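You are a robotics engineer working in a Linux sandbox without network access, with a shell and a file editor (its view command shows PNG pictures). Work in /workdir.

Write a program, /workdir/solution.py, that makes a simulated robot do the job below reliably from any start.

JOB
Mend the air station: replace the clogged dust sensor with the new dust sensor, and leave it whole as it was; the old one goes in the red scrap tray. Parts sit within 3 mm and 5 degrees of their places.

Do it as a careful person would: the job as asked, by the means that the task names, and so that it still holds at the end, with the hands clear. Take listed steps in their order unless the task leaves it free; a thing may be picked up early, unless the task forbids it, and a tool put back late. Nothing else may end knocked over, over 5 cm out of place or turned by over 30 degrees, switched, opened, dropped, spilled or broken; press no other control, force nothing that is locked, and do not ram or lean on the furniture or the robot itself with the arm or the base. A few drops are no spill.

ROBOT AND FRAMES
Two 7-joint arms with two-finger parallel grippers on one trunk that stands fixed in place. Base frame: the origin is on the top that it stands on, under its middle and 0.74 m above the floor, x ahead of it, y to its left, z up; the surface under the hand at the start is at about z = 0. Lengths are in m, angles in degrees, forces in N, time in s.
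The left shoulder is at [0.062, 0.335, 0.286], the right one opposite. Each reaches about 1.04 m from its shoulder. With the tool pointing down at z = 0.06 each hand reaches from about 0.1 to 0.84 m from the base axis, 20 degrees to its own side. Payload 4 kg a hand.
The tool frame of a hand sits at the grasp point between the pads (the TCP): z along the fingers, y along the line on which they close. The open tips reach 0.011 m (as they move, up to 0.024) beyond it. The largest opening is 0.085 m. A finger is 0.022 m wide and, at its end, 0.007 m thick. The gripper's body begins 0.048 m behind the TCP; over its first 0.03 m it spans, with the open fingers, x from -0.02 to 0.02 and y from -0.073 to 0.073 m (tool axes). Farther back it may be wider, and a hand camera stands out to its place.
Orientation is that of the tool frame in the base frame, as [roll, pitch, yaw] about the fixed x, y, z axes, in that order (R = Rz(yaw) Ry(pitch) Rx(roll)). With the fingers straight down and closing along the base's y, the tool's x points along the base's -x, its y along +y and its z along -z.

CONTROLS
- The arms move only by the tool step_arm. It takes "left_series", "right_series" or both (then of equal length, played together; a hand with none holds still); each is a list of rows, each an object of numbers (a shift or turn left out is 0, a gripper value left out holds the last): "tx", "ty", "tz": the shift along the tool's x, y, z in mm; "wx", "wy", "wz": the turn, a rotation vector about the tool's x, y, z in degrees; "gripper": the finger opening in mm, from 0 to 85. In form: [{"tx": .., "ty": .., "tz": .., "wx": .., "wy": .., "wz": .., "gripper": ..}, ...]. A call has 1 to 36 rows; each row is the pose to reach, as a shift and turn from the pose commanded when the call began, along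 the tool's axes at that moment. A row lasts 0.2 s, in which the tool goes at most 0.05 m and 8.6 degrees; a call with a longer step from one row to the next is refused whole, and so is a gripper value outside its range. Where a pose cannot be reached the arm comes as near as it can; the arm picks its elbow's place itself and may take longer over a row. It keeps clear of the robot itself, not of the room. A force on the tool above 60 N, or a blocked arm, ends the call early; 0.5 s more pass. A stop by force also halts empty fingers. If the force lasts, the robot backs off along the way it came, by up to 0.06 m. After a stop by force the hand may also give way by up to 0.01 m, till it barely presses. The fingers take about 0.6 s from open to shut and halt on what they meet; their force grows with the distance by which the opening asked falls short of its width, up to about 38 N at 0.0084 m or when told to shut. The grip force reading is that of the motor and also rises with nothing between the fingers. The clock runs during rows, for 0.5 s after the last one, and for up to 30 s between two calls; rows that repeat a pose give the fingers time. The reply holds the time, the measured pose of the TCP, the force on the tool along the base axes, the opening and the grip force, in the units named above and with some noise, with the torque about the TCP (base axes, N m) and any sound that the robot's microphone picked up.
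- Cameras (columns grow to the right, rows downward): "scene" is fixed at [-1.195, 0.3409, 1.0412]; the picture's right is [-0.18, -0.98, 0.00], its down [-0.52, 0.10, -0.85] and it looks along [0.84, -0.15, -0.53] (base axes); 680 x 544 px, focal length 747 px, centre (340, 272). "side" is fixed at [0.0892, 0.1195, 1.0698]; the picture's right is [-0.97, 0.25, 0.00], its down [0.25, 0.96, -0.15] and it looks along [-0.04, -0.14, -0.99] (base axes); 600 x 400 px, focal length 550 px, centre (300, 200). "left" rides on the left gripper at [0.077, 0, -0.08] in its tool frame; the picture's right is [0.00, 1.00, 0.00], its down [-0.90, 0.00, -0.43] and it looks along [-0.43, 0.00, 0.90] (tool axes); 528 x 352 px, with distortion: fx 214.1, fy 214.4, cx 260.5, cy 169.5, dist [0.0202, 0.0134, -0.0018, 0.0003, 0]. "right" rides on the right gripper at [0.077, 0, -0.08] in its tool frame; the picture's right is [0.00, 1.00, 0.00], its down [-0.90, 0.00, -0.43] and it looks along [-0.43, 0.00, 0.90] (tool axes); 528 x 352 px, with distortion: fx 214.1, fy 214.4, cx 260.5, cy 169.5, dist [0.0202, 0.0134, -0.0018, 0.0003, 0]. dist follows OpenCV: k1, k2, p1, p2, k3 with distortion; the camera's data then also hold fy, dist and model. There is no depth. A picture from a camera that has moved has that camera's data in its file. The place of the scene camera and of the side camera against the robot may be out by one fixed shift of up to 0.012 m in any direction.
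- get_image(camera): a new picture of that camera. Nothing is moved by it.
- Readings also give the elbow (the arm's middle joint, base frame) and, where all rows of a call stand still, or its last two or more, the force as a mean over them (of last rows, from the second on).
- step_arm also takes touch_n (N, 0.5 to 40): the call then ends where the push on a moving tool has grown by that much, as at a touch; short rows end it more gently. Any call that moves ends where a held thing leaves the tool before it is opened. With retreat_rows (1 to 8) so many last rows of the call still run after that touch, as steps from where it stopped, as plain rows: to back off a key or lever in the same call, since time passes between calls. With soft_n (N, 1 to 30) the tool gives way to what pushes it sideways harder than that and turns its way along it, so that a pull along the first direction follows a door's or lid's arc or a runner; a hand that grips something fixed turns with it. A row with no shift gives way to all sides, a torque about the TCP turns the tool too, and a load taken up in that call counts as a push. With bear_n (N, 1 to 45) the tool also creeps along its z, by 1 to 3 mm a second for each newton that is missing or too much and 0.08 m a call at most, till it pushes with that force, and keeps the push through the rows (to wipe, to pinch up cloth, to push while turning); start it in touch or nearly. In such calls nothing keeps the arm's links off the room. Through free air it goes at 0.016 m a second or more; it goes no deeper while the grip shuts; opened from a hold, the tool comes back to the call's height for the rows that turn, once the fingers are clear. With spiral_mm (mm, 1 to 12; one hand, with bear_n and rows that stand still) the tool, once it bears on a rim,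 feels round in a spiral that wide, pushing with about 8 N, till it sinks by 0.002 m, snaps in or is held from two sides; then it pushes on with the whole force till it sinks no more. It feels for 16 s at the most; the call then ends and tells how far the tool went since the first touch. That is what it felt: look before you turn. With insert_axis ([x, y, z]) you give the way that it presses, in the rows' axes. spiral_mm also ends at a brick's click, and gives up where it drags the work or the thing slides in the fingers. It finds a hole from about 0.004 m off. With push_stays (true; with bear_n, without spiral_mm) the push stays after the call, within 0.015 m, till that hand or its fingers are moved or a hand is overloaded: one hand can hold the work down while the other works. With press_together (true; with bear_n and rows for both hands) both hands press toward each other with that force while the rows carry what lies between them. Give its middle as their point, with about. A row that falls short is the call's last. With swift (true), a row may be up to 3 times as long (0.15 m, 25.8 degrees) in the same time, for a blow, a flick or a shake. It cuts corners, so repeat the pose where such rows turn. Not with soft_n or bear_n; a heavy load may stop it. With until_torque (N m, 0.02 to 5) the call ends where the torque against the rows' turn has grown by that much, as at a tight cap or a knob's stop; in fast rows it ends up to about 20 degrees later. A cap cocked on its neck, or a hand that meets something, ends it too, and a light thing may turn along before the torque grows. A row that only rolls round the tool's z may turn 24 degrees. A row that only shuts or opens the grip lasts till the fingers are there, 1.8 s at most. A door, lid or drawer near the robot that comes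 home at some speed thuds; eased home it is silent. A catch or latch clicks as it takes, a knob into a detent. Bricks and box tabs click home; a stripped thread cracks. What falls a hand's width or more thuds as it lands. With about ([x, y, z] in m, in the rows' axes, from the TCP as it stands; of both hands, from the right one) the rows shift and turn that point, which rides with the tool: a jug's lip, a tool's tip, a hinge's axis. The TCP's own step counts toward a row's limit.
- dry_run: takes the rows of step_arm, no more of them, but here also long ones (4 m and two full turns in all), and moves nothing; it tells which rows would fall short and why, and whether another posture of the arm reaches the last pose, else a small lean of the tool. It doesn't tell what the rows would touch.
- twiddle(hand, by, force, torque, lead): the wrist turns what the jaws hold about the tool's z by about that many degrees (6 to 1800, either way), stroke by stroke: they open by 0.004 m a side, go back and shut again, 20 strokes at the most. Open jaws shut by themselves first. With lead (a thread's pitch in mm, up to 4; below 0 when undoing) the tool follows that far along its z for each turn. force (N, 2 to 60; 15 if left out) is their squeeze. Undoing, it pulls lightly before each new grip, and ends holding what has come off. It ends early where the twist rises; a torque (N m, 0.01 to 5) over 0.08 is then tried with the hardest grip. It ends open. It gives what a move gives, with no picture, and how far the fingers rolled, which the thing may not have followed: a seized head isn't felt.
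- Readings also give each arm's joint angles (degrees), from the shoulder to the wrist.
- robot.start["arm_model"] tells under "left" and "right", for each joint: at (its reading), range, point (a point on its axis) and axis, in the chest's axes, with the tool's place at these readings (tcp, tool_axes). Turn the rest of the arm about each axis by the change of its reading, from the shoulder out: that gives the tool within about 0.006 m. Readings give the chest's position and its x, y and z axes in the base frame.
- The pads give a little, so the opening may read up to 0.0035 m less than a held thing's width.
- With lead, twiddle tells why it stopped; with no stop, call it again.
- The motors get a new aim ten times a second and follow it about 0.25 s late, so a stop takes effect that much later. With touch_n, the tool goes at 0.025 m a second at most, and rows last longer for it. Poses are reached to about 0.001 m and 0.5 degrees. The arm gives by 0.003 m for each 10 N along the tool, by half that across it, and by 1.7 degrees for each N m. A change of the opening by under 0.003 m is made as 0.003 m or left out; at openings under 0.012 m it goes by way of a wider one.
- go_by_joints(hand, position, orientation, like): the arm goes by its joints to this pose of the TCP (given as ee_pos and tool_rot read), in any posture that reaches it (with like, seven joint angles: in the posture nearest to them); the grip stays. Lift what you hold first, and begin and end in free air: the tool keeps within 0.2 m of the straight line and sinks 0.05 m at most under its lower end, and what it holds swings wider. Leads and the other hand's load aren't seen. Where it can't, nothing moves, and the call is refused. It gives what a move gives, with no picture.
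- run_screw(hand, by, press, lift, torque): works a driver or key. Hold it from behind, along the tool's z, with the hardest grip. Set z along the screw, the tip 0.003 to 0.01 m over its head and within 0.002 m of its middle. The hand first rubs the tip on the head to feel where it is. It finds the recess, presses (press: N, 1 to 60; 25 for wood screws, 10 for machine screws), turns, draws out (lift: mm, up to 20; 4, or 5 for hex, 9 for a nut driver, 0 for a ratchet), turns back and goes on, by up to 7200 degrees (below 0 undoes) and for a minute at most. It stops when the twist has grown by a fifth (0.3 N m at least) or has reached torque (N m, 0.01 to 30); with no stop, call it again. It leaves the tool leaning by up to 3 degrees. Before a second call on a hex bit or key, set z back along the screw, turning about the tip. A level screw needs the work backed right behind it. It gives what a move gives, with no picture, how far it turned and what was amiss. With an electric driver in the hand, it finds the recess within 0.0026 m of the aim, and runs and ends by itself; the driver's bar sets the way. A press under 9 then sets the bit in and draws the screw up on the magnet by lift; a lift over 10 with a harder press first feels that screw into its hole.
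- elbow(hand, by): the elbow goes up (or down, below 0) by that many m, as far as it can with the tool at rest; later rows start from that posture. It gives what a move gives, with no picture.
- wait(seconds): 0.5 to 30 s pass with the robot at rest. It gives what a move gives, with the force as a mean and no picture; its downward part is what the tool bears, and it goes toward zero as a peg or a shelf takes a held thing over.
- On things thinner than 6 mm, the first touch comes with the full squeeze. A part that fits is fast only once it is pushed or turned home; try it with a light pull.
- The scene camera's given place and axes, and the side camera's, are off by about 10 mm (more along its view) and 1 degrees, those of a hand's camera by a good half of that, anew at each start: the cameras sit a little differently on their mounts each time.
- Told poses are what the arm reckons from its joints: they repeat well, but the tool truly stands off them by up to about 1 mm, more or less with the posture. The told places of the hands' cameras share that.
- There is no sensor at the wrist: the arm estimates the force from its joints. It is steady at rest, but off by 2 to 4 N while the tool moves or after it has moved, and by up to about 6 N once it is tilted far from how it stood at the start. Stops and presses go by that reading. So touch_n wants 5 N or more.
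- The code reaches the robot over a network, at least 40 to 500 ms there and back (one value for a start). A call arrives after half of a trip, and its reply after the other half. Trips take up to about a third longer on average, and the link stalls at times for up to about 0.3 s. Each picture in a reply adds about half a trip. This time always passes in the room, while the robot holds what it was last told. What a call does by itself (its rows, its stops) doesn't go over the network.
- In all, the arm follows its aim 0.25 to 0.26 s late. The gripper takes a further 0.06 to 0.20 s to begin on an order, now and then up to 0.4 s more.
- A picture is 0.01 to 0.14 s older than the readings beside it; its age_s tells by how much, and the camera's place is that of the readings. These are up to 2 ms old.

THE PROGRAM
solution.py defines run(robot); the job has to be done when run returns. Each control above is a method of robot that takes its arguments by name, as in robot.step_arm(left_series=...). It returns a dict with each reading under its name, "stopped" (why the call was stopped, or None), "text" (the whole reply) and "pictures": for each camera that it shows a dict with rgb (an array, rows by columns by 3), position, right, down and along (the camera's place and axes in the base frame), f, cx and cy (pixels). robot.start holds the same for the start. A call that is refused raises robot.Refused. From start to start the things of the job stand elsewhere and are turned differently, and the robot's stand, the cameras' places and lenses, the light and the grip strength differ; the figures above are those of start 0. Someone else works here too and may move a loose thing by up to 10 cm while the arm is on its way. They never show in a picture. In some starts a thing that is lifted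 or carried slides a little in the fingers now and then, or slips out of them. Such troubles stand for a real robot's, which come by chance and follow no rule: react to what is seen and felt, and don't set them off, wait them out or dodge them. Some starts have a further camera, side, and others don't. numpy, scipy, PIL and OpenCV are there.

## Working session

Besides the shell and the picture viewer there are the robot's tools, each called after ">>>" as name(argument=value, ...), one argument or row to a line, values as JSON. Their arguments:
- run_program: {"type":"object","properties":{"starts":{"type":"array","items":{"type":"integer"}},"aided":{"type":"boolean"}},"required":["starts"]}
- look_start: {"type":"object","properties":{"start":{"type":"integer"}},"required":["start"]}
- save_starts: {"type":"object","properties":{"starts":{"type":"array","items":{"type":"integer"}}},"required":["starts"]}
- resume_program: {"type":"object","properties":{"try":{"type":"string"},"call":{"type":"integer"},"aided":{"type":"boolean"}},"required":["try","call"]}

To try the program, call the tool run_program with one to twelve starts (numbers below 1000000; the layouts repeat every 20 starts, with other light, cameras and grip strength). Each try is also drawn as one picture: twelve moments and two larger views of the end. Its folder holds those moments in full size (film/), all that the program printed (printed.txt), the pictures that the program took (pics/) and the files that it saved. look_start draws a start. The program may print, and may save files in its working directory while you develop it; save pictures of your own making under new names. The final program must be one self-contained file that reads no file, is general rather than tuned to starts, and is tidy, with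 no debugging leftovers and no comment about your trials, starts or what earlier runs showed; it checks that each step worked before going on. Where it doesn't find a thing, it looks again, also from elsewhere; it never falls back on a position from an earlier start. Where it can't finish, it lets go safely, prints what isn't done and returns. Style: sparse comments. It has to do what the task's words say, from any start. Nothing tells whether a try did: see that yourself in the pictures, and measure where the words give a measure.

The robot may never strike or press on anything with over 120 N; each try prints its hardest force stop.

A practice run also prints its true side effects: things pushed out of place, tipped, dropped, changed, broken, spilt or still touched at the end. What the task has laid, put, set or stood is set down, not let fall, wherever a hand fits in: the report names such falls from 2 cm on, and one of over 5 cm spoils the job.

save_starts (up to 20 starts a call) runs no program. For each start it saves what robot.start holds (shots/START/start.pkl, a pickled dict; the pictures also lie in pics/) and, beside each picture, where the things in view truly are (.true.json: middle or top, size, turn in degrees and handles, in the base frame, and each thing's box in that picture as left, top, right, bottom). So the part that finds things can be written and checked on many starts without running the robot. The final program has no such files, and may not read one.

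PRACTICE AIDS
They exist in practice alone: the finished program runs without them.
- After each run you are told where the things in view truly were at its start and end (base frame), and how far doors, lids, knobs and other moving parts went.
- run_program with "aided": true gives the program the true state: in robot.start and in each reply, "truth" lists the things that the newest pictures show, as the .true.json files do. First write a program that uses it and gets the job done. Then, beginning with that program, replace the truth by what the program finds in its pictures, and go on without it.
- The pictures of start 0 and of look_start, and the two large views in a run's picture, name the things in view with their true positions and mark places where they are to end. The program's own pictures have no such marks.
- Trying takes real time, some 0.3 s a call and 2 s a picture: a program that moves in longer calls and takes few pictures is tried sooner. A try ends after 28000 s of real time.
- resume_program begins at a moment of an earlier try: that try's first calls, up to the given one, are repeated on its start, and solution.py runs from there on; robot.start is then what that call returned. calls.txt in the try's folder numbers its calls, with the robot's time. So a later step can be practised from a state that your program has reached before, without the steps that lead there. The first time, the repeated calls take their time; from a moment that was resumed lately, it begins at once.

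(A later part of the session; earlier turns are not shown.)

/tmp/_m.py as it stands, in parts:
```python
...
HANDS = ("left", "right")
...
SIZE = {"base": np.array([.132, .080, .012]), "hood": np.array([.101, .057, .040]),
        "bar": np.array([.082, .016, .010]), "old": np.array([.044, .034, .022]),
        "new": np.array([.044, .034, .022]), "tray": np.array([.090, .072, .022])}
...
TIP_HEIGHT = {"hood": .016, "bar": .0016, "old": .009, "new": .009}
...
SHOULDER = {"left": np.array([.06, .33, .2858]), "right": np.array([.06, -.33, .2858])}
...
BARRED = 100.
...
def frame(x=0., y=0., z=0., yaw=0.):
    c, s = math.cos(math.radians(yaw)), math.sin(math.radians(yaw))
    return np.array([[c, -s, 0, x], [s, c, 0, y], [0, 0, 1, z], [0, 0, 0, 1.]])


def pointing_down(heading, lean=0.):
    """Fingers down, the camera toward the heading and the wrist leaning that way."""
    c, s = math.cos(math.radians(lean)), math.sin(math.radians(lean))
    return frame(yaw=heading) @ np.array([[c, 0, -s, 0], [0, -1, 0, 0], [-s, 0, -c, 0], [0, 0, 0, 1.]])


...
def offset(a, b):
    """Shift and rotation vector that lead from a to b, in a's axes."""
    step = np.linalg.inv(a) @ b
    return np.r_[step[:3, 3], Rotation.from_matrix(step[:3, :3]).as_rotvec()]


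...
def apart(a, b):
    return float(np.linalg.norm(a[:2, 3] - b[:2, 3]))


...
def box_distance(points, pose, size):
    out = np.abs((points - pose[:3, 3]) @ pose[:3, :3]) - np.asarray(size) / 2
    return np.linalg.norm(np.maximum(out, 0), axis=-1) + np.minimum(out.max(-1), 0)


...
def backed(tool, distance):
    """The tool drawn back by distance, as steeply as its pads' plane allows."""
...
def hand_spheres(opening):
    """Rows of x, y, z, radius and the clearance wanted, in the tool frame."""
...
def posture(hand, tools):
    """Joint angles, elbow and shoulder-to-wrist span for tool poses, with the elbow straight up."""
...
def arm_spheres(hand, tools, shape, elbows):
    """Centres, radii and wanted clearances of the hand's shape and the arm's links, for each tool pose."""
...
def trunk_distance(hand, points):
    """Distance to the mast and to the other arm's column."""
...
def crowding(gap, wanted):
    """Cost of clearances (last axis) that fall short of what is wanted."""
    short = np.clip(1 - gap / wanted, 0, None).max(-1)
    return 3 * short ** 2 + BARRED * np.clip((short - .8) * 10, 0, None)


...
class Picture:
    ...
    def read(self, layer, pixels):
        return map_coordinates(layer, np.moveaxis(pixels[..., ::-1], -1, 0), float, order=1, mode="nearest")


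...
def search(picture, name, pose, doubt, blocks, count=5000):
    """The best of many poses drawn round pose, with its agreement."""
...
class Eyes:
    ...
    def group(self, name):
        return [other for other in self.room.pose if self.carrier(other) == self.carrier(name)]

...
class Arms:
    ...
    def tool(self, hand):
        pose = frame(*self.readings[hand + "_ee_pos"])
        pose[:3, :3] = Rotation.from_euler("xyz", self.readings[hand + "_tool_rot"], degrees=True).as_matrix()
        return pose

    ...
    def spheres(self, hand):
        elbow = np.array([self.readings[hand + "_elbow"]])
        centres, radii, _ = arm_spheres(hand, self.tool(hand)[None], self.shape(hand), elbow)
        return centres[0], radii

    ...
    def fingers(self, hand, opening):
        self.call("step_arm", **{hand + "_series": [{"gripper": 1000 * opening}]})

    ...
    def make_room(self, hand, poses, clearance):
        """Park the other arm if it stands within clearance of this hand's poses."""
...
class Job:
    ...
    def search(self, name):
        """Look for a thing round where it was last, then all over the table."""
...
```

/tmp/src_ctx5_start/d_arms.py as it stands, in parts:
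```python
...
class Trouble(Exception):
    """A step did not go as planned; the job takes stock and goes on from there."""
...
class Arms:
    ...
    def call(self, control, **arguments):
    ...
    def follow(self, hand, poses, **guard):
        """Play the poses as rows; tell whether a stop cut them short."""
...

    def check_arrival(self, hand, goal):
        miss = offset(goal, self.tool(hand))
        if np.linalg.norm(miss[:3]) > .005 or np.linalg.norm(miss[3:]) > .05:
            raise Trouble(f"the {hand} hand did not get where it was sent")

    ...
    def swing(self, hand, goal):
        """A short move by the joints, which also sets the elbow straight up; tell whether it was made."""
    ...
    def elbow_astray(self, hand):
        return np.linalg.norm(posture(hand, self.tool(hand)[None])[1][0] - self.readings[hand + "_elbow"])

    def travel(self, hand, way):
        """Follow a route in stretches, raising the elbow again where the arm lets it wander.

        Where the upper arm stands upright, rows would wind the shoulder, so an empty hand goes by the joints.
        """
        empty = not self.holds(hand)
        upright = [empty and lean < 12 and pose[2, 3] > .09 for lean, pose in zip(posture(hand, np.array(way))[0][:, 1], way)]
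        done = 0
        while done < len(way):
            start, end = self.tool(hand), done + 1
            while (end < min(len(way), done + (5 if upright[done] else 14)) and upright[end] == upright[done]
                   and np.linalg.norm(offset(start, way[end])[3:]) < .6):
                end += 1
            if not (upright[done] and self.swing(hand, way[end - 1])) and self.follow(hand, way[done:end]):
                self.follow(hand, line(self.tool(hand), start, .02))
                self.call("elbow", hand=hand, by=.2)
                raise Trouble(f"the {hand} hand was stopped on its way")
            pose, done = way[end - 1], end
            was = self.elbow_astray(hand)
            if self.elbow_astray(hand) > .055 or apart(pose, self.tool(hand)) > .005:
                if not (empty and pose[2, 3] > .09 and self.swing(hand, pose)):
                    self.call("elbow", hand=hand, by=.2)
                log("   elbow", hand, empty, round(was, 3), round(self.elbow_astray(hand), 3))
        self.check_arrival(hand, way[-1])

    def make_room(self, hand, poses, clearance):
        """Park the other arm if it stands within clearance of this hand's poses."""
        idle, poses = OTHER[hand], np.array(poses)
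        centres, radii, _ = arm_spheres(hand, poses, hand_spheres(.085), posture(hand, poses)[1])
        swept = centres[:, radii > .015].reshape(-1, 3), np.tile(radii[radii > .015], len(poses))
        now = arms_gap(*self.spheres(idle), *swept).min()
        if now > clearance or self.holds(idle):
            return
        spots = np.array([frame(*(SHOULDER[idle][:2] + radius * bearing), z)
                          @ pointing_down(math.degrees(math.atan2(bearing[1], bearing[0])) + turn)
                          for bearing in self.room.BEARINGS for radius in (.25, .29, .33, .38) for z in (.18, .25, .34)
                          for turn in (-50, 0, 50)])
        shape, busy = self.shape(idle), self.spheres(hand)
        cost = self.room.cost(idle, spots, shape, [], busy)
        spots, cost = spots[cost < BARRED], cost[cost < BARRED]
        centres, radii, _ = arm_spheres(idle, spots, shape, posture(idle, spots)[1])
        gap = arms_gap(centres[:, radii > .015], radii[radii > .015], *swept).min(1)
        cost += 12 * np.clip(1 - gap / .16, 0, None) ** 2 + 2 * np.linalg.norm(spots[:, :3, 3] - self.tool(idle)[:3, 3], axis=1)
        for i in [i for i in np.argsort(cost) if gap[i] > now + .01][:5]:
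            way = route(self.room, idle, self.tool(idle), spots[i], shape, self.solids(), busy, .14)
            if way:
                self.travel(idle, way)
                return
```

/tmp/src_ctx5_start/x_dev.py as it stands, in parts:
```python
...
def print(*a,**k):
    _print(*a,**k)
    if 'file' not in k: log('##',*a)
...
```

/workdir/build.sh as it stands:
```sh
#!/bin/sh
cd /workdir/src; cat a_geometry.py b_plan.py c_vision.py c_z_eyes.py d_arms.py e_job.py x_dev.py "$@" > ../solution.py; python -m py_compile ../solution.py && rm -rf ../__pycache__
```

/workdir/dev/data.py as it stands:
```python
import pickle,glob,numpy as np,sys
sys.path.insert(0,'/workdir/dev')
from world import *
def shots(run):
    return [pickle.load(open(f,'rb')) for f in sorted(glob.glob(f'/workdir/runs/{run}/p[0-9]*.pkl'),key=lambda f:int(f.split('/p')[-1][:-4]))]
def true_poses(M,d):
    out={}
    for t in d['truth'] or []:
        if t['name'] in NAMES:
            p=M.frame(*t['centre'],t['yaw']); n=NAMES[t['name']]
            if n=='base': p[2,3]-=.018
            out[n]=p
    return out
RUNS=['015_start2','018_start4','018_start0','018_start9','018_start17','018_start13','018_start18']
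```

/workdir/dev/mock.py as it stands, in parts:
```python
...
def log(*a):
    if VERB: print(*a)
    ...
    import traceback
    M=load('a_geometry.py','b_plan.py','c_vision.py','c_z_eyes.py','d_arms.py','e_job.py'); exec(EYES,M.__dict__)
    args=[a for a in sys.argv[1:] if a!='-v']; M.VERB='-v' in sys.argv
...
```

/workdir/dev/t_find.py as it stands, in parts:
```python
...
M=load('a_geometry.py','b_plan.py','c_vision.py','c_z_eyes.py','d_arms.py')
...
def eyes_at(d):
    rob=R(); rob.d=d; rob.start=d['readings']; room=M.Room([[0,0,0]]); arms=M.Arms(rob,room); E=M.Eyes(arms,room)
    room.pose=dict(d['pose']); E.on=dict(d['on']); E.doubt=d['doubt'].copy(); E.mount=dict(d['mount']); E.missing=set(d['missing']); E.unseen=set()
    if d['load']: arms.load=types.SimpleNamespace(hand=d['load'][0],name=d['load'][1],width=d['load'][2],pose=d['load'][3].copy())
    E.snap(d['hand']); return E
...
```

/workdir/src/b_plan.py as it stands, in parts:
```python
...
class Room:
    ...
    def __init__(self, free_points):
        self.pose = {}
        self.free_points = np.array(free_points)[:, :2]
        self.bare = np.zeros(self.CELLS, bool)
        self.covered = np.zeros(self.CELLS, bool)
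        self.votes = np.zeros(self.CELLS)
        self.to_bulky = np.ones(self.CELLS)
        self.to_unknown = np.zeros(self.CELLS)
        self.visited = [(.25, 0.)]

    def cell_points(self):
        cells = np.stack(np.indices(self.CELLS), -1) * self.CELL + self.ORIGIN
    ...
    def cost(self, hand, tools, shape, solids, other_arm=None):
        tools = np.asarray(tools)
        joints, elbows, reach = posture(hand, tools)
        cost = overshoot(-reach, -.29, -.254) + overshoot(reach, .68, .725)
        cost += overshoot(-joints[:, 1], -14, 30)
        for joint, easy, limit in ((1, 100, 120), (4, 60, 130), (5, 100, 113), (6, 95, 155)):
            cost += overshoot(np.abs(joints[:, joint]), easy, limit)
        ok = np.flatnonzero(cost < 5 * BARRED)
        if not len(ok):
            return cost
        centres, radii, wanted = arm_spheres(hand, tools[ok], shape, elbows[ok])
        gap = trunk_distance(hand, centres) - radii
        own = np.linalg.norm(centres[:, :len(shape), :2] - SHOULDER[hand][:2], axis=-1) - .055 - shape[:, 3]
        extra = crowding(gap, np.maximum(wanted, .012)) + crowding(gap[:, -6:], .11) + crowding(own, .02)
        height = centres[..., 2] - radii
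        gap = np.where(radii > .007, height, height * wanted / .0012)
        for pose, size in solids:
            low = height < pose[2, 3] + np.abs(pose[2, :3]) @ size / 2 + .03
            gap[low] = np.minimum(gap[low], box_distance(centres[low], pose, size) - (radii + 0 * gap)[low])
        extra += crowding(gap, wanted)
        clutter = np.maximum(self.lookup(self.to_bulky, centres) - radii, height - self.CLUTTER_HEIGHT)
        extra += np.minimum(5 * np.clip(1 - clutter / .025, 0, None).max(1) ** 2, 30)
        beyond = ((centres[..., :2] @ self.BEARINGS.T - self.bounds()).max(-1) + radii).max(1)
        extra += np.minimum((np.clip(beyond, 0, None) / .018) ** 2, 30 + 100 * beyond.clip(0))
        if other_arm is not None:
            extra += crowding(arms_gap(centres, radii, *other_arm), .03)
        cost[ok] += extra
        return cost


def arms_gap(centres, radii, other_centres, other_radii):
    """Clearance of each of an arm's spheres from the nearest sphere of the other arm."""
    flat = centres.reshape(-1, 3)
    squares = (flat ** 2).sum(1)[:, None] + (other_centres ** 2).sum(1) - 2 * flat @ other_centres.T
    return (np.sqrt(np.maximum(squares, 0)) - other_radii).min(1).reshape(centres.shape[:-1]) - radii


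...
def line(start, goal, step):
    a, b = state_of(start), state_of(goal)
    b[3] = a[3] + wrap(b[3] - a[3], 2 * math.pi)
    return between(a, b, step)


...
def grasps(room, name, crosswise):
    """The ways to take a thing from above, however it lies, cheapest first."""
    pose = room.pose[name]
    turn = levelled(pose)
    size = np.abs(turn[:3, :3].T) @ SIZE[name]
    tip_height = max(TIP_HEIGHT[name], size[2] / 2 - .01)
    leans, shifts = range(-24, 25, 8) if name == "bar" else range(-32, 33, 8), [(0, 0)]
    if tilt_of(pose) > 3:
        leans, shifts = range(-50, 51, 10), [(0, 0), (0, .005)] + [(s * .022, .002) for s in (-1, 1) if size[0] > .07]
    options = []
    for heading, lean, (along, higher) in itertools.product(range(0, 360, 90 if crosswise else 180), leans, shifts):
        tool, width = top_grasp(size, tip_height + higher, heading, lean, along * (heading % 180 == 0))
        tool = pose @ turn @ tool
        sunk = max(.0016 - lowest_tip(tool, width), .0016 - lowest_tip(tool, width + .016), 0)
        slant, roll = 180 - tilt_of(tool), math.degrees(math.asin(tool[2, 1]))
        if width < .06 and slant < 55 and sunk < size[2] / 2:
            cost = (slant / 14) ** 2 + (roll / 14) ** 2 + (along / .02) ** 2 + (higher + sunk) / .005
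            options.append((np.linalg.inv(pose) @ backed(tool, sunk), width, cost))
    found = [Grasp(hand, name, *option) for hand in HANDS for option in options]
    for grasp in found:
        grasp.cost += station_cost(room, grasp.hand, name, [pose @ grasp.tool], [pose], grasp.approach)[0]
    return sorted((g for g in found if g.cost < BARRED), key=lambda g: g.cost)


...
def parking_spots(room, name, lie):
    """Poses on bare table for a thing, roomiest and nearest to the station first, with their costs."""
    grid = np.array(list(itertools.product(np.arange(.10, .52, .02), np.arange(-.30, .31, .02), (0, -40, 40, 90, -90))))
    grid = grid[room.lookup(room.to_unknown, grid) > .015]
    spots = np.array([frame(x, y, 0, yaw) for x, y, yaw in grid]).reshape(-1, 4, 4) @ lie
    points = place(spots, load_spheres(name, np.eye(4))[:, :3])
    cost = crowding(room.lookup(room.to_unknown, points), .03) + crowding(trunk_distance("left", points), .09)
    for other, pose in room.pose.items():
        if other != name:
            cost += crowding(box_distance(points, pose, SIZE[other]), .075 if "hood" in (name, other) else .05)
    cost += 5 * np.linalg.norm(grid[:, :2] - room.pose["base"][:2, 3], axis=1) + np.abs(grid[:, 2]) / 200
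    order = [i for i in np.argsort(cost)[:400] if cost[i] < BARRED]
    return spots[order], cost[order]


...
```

```bash
cd /workdir && sed -n 434,440p runs/025_start312/trace.txt | cut -c1-250;  sed -n 466,481p runs/025_start312/trace.txt | cut -c1-270; python - <<'EOF'
import sys; sys.path.insert(0,'/workdir/dev')
from t_find import *
for r in ('025_start319',):
    S=shots(r); d=S[-1]; E=eyes_at(d); A=E.arms
    for h in M.HANDS: print(h,d['readings'][h+'_ee_pos'],d['readings'][h+'_elbow'],d['readings'][h+'_joint angles'])
    print(M.arms_gap(*A.spheres('right'),*A.spheres('left')).min(),(M.trunk_distance('right',A.spheres('right')[0])-A.spheres('right')[1]).min())
EOF
sed -n 470,480p runs/025_start319/trace.txt | cut -c1-250
```

```text
434 716.7 travel<_dropping<go<watch_from left 5 [-0.1296, 0.1618, 0.1687] [179.5, 2.5, -140.9] F [-0.6, 1.1, 0.4] op 0.0693 0.0 oF [-0.7, -0.6, -0.4] 
435 717.6 travel<_dropping<go<watch_from<overlook left None [-0.1294, 0.1614, 0.1689] [179.7, 2.6, -140.9] F [-1.0, 0.9, 0.4] op 0.0693 0.1 oF [-0.7, -0.5, -0.4] ['left hand out of reach, approached as far as the arm can: row 1']
436 719.3 travel<_dropping<go<watch_from left 5 [-0.033, 0.1574, 0.158] [-180.0, 5.7, -132.0] F [-1.0, -0.1, 0.2] op 0.0693 0.0 oF [-0.8, -0.5, -0.4] 
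437 721.0 travel<_dropping<go<watch_from left 5 [0.0313, 0.1544, 0.1505] [-179.8, 6.8, -125.6] F [-1.1, 1.3, -0.9] op 0.0693 0.1 oF [-0.8, -0.5, -0.4] ['left hand out of reach, approached as far as the arm can: row 4 (row 4: joint 1 at its end (1 is 
438 722.1 travel<_dropping<go<watch_from<overlook left None [0.0312, 0.1541, 0.1505] [-179.8, 6.8, -125.7] F [-0.3, 0.9, -1.3] op 0.0693 0.0 oF [-0.7, -0.6, -0.4] ['left hand out of reach, approached as far as the arm can: row 1']
439 723.2 fingers<recover<run<run<<module> left 1 [0.0313, 0.1542, 0.1505] [-179.8, 6.8, -125.7] F [-0.4, 0.8, -1.3] op 0.0851 0.1 oF [-0.7, -0.5, -0.4] 
440 image left
466 785.1 travel<_dropping<go<watch_from right 7 [0.2167, 0.2802, 0.1083] [-178.7, -22.9, 114.8] F [-0.8, 0.0, 0.3] op 0.0733 0.1 oF [-1.3, 0.1, -0.2] 
467 787.1 swing<travel<_dropping<go<watch_from right None [0.2166, 0.2792, 0.1074] [-178.5, -22.9, 115.1] F [-0.6, 0.4, -0.4] op 0.0733 0.0 oF [-1.2, 0.1, -0.2] 
468 790.0 travel<_dropping<go<watch_from right 5 [0.2233, 0.2766, 0.1098] [-178.1, -24.0, 126.9] F [-2.2, -1.3, -0.3] op 0.0733 0.0 oF [-1.2, 0.1, -0.2] ['right hand out of reach, approached as far as the arm can: row 3 (row 3: the arm would meet the other arm; short by
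469 790.9 travel<_dropping<go<watch_from<reach right None [0.2234, 0.2766, 0.1098] [-178.1, -24.0, 126.9] F [-2.1, -1.3, -0.3] op 0.0733 0.0 oF [-1.2, 0.1, -0.3] ['right hand out of reach, approached as far as the arm can: row 1']
470 791.9 fingers<recover<run<run<<module> right 1 [0.2235, 0.2766, 0.1097] [-178.1, -24.0, 127.4] F [-1.5, -1.6, -1.0] op 0.0851 0.0 oF [-1.1, 0.1, -0.2] 
471 image right
472 793.9 fingers<reach<transfer<advance<run right 1 [0.2235, 0.2766, 0.1098] [-178.1, -24.0, 127.4] F [-1.6, -1.6, -1.0] op 0.0733 0.0 oF [-1.2, 0.1, -0.3] 
473 795.2 travel<_dropping<make_room<go left 5 [0.3405, 0.2596, 0.3401] [-179.6, -0.1, 36.4] F [-0.5, -0.6, 0.0] op 0.0851 0.0 oF [-1.5, -1.6, -1.0] ['left hand out of reach, approached as far as the arm can: row 1 (row 1: joint 1, 3 at its end (1 is at the shoulder); s
474 796.1 travel<_dropping<make_room<go<watch_from left None [0.3405, 0.2595, 0.34] [-179.6, -0.1, 36.3] F [-0.5, -0.7, -0.1] op 0.0851 0.0 oF [-1.5, -1.6, -1.0] ['left hand out of reach, approached as far as the arm can: row 1']
475 797.4 fingers<recover<run<run<<module> right 1 [0.2236, 0.2766, 0.1097] [-178.1, -24.0, 127.4] F [-1.5, -1.7, -1.0] op 0.0851 0.0 oF [-0.5, -0.6, -0.2] 
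476 image right
477 801.9 fingers<reach<transfer<advance<run right 1 [0.2236, 0.2766, 0.1097] [-178.1, -24.0, 127.4] F [-1.5, -1.6, -1.0] op 0.0733 0.1 oF [-0.6, -0.7, 0.0] 
478 806.4 travel<_dropping<go<watch_from right 9 [0.2288, 0.2741, 0.1116] [-178.0, -25.5, 128.3] F [-1.5, 0.0, 0.6] op 0.0733 0.0 oF [-0.6, -0.7, -0.1] ['right hand out of reach, approached as far as the arm can: row 1 (row 1: the arm would meet the other arm; short by 
479 810.2 swing<travel<_dropping<go<watch_from right None [0.2712, 0.2655, 0.1162] [-177.8, -40.2, 156.8] F [-1.8, -0.5, -1.3] op 0.0733 0.1 oF [-0.5, -0.7, -0.1] 
480 812.6 travel<_dropping<go<watch_from right 4 [0.265, 0.2816, 0.1124] [-179.9, -39.9, 173.2] F [-0.5, -0.7, -0.3] op 0.0733 0.0 oF [-0.5, -0.7, 0.0] 
481 image right
left [-0.0654, 0.1132, 0.1795] [0.056, 0.3059, 0.706] [113.2, 3.4, -7.1, 130.2, 0.8, 46.5, 49.2]
right [0.2367, 0.254, 0.1099] [0.1721, -0.0231, 0.5521] [70.9, 50.9, -4.4, 64.1, 3.6, 65.2, 31.6]
0.08899982549900094 0.058096757113537456
470 796.0 fingers<recover<run<run<<module> right 1 [0.2236, 0.2964, 0.0933] [179.9, -20.1, 107.3] F [0.7, 0.4, -1.9] op 0.0853 0.0 oF [-0.5, 0.7, 2.1] 
471 image right
472 799.5 fingers<reach<transfer<advance<run right 1 [0.2236, 0.2963, 0.0933] [179.9, -20.1, 107.3] F [0.8, 0.3, -2.0] op 0.0731 0.1 oF [-0.6, 0.8, 2.0] 
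473 801.3 travel<_dropping<go<watch_from right 6 [0.2366, 0.254, 0.1103] [-179.9, 0.0, 106.8] F [-0.6, -1.0, 0.3] op 0.0731 0.1 oF [-0.6, 0.8, 2.1] 
474 image right
475 803.0 fingers<recover<run<run<<module> right 1 [0.2367, 0.254, 0.1099] [-179.8, 0.0, 106.8] F [-0.7, -0.9, 0.3] op 0.0853 0.1 oF [-0.4, 0.7, 2.0] 
476 image right
477 805.1 travel<_dropping<go<watch_from right 5 [0.2095, 0.2603, 0.1112] [179.9, 0.0, 73.1] F [0.1, 0.9, 0.3] op 0.0853 0.0 oF [-0.5, 0.7, 2.0] 
478 806.5 travel<_dropping<go<watch_from right 5 [0.193, 0.2638, 0.1089] [180.0, 0.0, 52.3] F [3.2, 0.1, -0.2] op 0.0853 0.0 oF [-0.5, 0.7, 2.0] ['right hand out of reach, approached as far as the arm can: row 4 (row 4: the arm would meet the other a
479 807.5 travel<_dropping<go<watch_from<overlook right None [0.1931, 0.2639, 0.109] [-179.9, 0.0, 52.3] F [3.1, 0.1, -0.2] op 0.0853 0.1 oF [-0.7, 0.6, 2.0] ['right hand out of reach, approached as far as the arm can: row 1']
480 808.3 travel<_dropping<go<watch_from right 2 [0.1931, 0.2638, 0.109] [-179.9, 0.0, 52.3] F [3.1, 0.1, -0.1] op 0.0853 0.1 oF [-0.4, 0.7, 2.2] ['right hand out of reach, approached as far as the arm can: row 1 (row 1: the arm would meet the other 
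```

```bash
cd /workdir && cat > /tmp/probe.py <<'EOF'

import re
def run(robot):
    J=Job(robot); A=J.arms; h='right'
    A.make_room(h,[frame(.25,.25,.12)@pointing_down(60),frame(.2,.25,.12)@pointing_down(60)],.16)
    print([A.readings['left_'+k] for k in ('ee_pos','elbow')])
    for op in (.085,0):
      A.fingers(h,op)
      for z in (.05,.11,.2):
        for head,lean in ((-30,0),(15,0),(60,0),(105,0),(150,0),(195,0),(240,0),(150,20),(-30,-20)):
            if op==0 and z!=.11: continue
            way=np.array([.866,-.5]); P=[frame(*(SHOULDER['left'][:2]+r*way),z)@pointing_down(head,lean) for r in np.r_[.34,np.arange(.3,.095,-.007)]]
            mid=frame(.33,.1,.2)@pointing_down(head/2+40)
            rows=[dict(zip(("tx","ty","tz","wx","wy","wz"),(offset(A.tool(h),p)*np.r_[[1000]*3,[57.29578]*3]).tolist())) for p in [frame(.33,.1,.2)@pointing_down(60),mid]+P]
            t=robot.dry_run(right_series=rows)['text']; m=re.search(r'rows? (\d+)',t)
            if not m: print(op,z,head,lean,t[:100]); continue
            k=int(m.group(1))-3
            if k<1: print(op,z,head,lean,t[:150]); continue
            c,r,_=arm_spheres(h,P[k][None],hand_spheres(op),posture(h,P[k][None])[1]); g=trunk_distance(h,c[0])-r
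            print(op,z,head,lean,'r %.3f'%apart(P[k],frame(*SHOULDER['left'])),'gap %.3f'%g.min(),np.round(hand_spheres(op)[min(g.argmin(),len(hand_spheres(op))-1)],3),'other arm' in t,'%.3f'%arms_gap(c[0],r,*A.spheres('left')).min())
EOF
./build.sh /tmp/probe.py
```

```text
(no output)
```

>>> run_program(
  starts=[0],
  aided=true,
)

```text
start 0: the program ran to its end; ended at 32 s after 42 calls; force stops 0; side effects: none; picture: runs/026_start0/film.png
truly, at the start (base frame, m): air station base middle [0.125, 0.154, 0.024], turned -109.0 degrees; new dust sensor middle [0.074, -0.073, 0.011], turned 53.0 degrees; air station hood middle [0.125, 0.154, 0.032], turned -109.0 degrees; red scrap tray top [0.192, -0.022, 0.004], turned -148.0 degrees; orange power switch middle [0.47, 0.207, 0.089], slid to 0.0 (shut 0.0, open 0.016); red plug middle [0.413, 0.458, 0.006], turned 135.0 degrees; blue patch lead middle [0.331, 0.218, 0.003]; red plug middle [0.444, 0.427, 0.006], turned 135.0 degrees; scrap tray middle [0.192, -0.022, 0.011], turned -148.0 degrees; patch chart middle [0.674, 0.125, 0.187], turned -135.0 degrees; yellow plug middle [0.476, 0.394, 0.006], turned 135.0 degrees; green plug middle [0.341, 0.386, 0.006], turned -45.0 degrees; green plug middle [0.372, 0.355, 0.006], turned -45.0 degrees; yellow plug middle [0.507, 0.363, 0.006], turned 135.0 degrees; blue plug middle [0.405, 0.323, 0.006], turned -45.0 degrees; blue plug middle [0.436, 0.292, 0.006], turned -45.0 degrees
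truly, at the end (base frame, m): air station base middle [0.125, 0.154, 0.024], turned -109.0 degrees; new dust sensor middle [0.074, -0.073, 0.011], turned 53.0 degrees; air station hood middle [0.125, 0.154, 0.032], turned -109.0 degrees; red scrap tray top [0.192, -0.022, 0.004], turned -148.0 degrees; orange power switch middle [0.47, 0.207, 0.089], slid to 0.0 (shut 0.0, open 0.016); blue patch lead middle [0.331, 0.218, 0.003]; scrap tray middle [0.192, -0.022, 0.011], turned -148.0 degrees; green plug middle [0.341, 0.386, 0.006], turned -45.0 degrees; patch chart middle [0.674, 0.125, 0.187], turned -135.0 degrees; green plug middle [0.372, 0.355, 0.006], turned -45.0 degrees; red plug middle [0.413, 0.458, 0.006], turned 135.0 degrees; blue plug middle [0.405, 0.323, 0.006], turned -45.0 degrees; red plug middle [0.444, 0.427, 0.006], turned 135.0 degrees; yellow plug middle [0.476, 0.394, 0.006], turned 135.0 degrees; blue plug middle [0.436, 0.292, 0.006], turned -45.0 degrees; green patch lead middle [0.268, 0.282, 0.003]
truly, parts that move: orange power switch slides from 0 (shut) to 16 (open) mm: 0 at the start, 0 to 0 on the way, 0 at the end
 -0.003
0.085 0.11 60 0 r 0.125 gap -0.006 [ 0.    -0.057 -0.062  0.019  0.01 ] False 0.025
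0.085 0.11 105 0 r 0.125 gap -0.011 [ 0.055 -0.02  -0.155  0.032  0.015] True 0.025
0.085 0.11 150 0 r 0.146 gap -0.014 [ 0.083  0.    -0.1    0.022  0.015] False 0.046
0.085 0.11 195 0 r 0.132 gap -0.004 [ 0.055  0.02  -0.155  0.032  0.015] True 0.032
0.085 0.11 240 0 r 0.125 gap -0.006 [ 0.     0.057 -0.062  0.019  0.01 ] False 0.025
0.085 0.11 150 20 r 0.174 gap -0.015 [ 0.083  0.    -0.1    0.022  0.015] False -0.025
0.085 0.11 -30 -20 right hand would fall short: row 3, 4, 5, 6, 7, 8, 9, 10, 11, 12, 13, 14, 15, 16, 17, 18, 19, 20, 21, 22, 23, 24, 25, 26, 27, 28, 29, 30, 31, 32, 33 (
0.085 0.2 -30 0 right hand would fall short: row 3, 4, 5, 6, 7, 8, 9, 10, 11, 12, 13, 14, 15, 16, 17, 18, 19, 20, 21, 22, 23, 24, 25, 26, 27, 28, 29, 30, 31, 32, 33 (
0.085 0.2 15 0 r 0.104 gap 0.001 [ 0.    -0.057 -0.062  0.019  0.01 ] True 0.008
0.085 0.2 60 0 r 0.125 gap -0.006 [ 0.    -0.057 -0.062  0.019  0.01 ] True 0.029
0.085 0.2 105 0 r 0.104 gap -0.017 [ 0.055 -0.02  -0.155  0.032  0.015] True -0.025
0.085 0.2 150 0 r 0.153 gap -0.007 [ 0.083  0.    -0.1    0.022  0.015] True 0.017
0.085 0.2 195 0 r 0.111 gap -0.015 [ 0.055  0.02  -0.155  0.032  0.015] True -0.020
0.085 0.2 240 0 r 0.125 gap -0.006 [ 0.     0.057 -0.062  0.019  0.01 ] True 0.029
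0.085 0.2 150 20 r 0.188 gap -0.001 [ 0.055  0.02  -0.155  0.032  0.015] True -0.007
0.085 0.2 -30 -20 right hand would fall short: row 3, 4, 5, 6, 7, 8, 9, 10, 11, 12, 13, 14, 15, 16, 17, 18, 19, 20, 21, 22, 23, 24, 25, 26, 27, 28, 29, 30, 31, 32, 33 (
0 0.11 -30 0 right hand would fall short: row 3, 4, 5, 6, 7, 8, 9, 10, 11, 12, 13, 14, 15, 16, 17, 18, 19, 20, 21, 22, 23, 24, 25, 26, 27, 28, 29, 30, 31, 32, 33 (
0 0.11 15 0 r 0.097 gap -0.006 [ 0.     0.    -0.2    0.048  0.025] True -0.003
0 0.11 60 0 r 0.111 gap -0.005 [ 0.    -0.042 -0.062  0.019  0.01 ] False 0.011
0 0.11 105 0 r 0.125 gap -0.011 [ 0.055 -0.02  -0.155  0.032  0.015] True 0.025
0 0.11 150 0 r 0.146 gap -0.014 [ 0.083  0.    -0.1    0.022  0.015] False 0.046
0 0.11 195 0 r 0.132 gap -0.004 [ 0.055  0.02  -0.155  0.032  0.015] True 0.032
0 0.11 240 0 r 0.111 gap -0.005 [ 0.     0.042 -0.062  0.019  0.01 ] False 0.011
0 0.11 150 20 r 0.174 gap -0.015 [ 0.083  0.    -0.1    0.022  0.015] False -0.025
0 0.11 -30 -20 right hand would fall short: row 3, 4, 5, 6, 7, 8, 9, 10, 11, 12, 13, 14, 15, 16, 17, 18, 19, 20, 21, 22, 23, 24, 25, 26, 27, 28, 29, 30, 31, 32, 33 (
```

```bash
cd /workdir && cat > /tmp/sub.py <<'EOF'
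def sub(p,*pairs):
    p='/workdir/src/'+p; s=open(p).read()
    for a,b in pairs:
        assert s.count(a)==1,(a,s.count(a)); s=s.replace(a,b)
    open(p,'w').write(s)
EOF
python - <<'EOF'
import sys; sys.path.insert(0,'/tmp')
from sub import sub
sub('b_plan.py',
("max(TIP_HEIGHT[name], size[2] / 2 - .01)","max(TIP_HEIGHT[name], size[2] - .026)"),
('''            options.append((np.linalg.inv(pose) @ backed(tool, sunk), width, cost))
''','''            cost += 15 * (name == "hood" and width < SIZE[name][1] - .001)
            options.append((np.linalg.inv(pose) @ backed(tool, sunk), width, cost))
'''),
('''        self.visited = [(.25, 0.)]
''','''        self.visited = [(.25, 0.)]
        self.balked = {hand: [] for hand in HANDS}
'''),
('''        ok = np.flatnonzero(cost < 5 * BARRED)
''','''        for pose in self.balked[hand]:
            cost += 30 * np.exp(-(((tools - pose)[:, :3] / [.6, .6, .6, .04]) ** 2).sum((1, 2)))
        ok = np.flatnonzero(cost < 5 * BARRED)
'''),
('''    for other, pose in room.pose.items():
        if other != name:
            cost += crowding(box_distance(points''','''    for shoulder in SHOULDER.values():
        cost += crowding(np.linalg.norm(points[..., :2] - shoulder[:2], axis=-1) - .06, .22)
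    for other, pose in room.pose.items():
        if other != name:
            cost += crowding(box_distance(points'''))
s=open('src/d_arms.py').read()
i=s.index("            if not (upright[done] and self.swing"); j=s.index("    def make_room")
s=s[:i]+'''            pose = way[end - 1]
            stopped = not (upright[done] and self.swing(hand, pose)) and self.follow(hand, way[done:end])
            if not stopped and (self.elbow_astray(hand) > .055 or not self.arrived(hand, pose)):
                if not (empty and pose[2, 3] > .09 and self.swing(hand, pose)):
                    self.call("elbow", hand=hand, by=.2)
                    stopped = not self.arrived(hand, pose) and self.follow(hand, line(self.tool(hand), pose, .02))
                log("   elbow", hand, empty, round(self.elbow_astray(hand), 3))
            if stopped or not self.arrived(hand, pose):
                self.room.balked[hand].append(self.tool(hand))
                self.follow(hand, line(self.tool(hand), start, .02))
                self.call("elbow", hand=hand, by=.2)
                raise Trouble(f"the {hand} hand was held up on its way")
            done = end

'''+s[j:]
open('src/d_arms.py','w').write(s)
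sub('d_arms.py',
('''    def check_arrival(self, hand, goal):
        miss = offset(goal, self.tool(hand))
        if np.linalg.norm(miss[:3]) > .005 or np.linalg.norm(miss[3:]) > .05:
''','''    def arrived(self, hand, goal):
        miss = offset(goal, self.tool(hand))
        return np.linalg.norm(miss[:3]) < .005 and np.linalg.norm(miss[3:]) < .05

    def check_arrival(self, hand, goal):
        if not self.arrived(hand, goal):
'''),
('''        for i in [i for i in np.argsort(cost) if gap[i]''','''        cost += 4 * (spots[:, 0, 3] < .04)
        for i in [i for i in np.argsort(cost) if gap[i]'''))
EOF
cat > dev/allmock.sh <<'EOF'
#!/bin/sh
cd /workdir; export OMP_NUM_THREADS=1 OPENBLAS_NUM_THREADS=1
python dev/mock.py $(for l in 0 2 4 6 8 10 12 14 16 18; do echo $l$1; done) > /tmp/m1.txt &
python dev/mock.py $(for l in 1 3 5 7 9 11 13 15 17 19; do echo $l$1; done) > /tmp/m2.txt; wait
cat /tmp/m1.txt /tmp/m2.txt | grep -v mended | sed 's/calls [0-9]* //'
EOF
chmod +x dev/allmock.sh; dev/allmock.sh
```

```text
0 cpu 10 t 321 pics 50 env [0.033 0.091 0.093] top 0.121  [] ('new', 'hover<put')
2 cpu 16 t 293 pics 42 env [0.024 0.11  0.062] top 0.061  [] 
4 cpu 11 t 253 pics 42 env [0.053 0.143 0.157] top 0.061  [] 
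6 cpu 11 t 251 pics 42 env [0.025 0.153 0.152] top 0.061  [] 
8 cpu 9 t 256 pics 42 env [0.036 0.128 0.191] top 0.061  [] 
10 cpu 13 t 277 pics 45 env [0.039 0.098 0.105] top 0.061  [] 
12 cpu 11 t 254 pics 42 env [0.021 0.133 0.13 ] top 0.063  [] 
14 cpu 14 t 246 pics 42 env [0.054 0.205 0.137] top 0.061  [] 
16 cpu 13 t 272 pics 42 env [0.004 0.121 0.107] top 0.061  [('left', 'feel<reach<transfer', [0.41, 0.05, 0.04])] 
18 cpu 16 t 328 pics 50 env [0.044 0.127 0.147] top 0.061  [] 
1 cpu 12 t 272 pics 42 env [0.024 0.131 0.1  ] top 0.061  [] 
3 cpu 14 t 265 pics 42 env [0.039 0.128 0.113] top 0.061  [] 
5 cpu 15 t 271 pics 42 env [0.05  0.085 0.013] top 0.061  [('right', 'overlook<survey', [0.52, -0.09, 0.25])] 
7 cpu 13 t 289 pics 42 env [0.048 0.118 0.094] top 0.061  [] 
9 cpu 10 t 270 pics 42 env [0.014 0.097 0.05 ] top 0.061  [('right', 'feel<reach<transfer', [0.38, 0.06, 0.04])] 
11 cpu 11 t 241 pics 42 env [0.028 0.099 0.203] top 0.061  [] 
13 cpu 14 t 250 pics 42 env [0.016 0.113 0.151] top 0.061  [('left', 'reach<transfer', [0.36, 0.05, 0.11])] 
15 cpu 12 t 258 pics 42 env [0.032 0.131 0.14 ] top 0.063  [] 
17 cpu 11 t 286 pics 42 env [0.039 0.138 0.137] top 0.061  [] 
19 cpu 11 t 244 pics 42 env [0.024 0.146 0.124] top 0.061  [] 
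```

```bash
cd /workdir; ls; ./build.sh; wc -l src/*.py solution.py; cat build.sh
```

```text
build.sh
dev
pics
runs
shots
solution.py
src
start0
   225 src/a_geometry.py
   408 src/b_plan.py
   252 src/c_vision.py
   344 src/c_z_eyes.py
   204 src/d_arms.py
   456 src/e_job.py
    61 src/x_dev.py
  1950 solution.py
  3900 total
#!/bin/sh
cd /workdir/src; cat a_geometry.py b_plan.py c_vision.py c_z_eyes.py d_arms.py e_job.py x_dev.py "$@" > ../solution.py; python -m py_compile ../solution.py && rm -rf ../__pycache__
```

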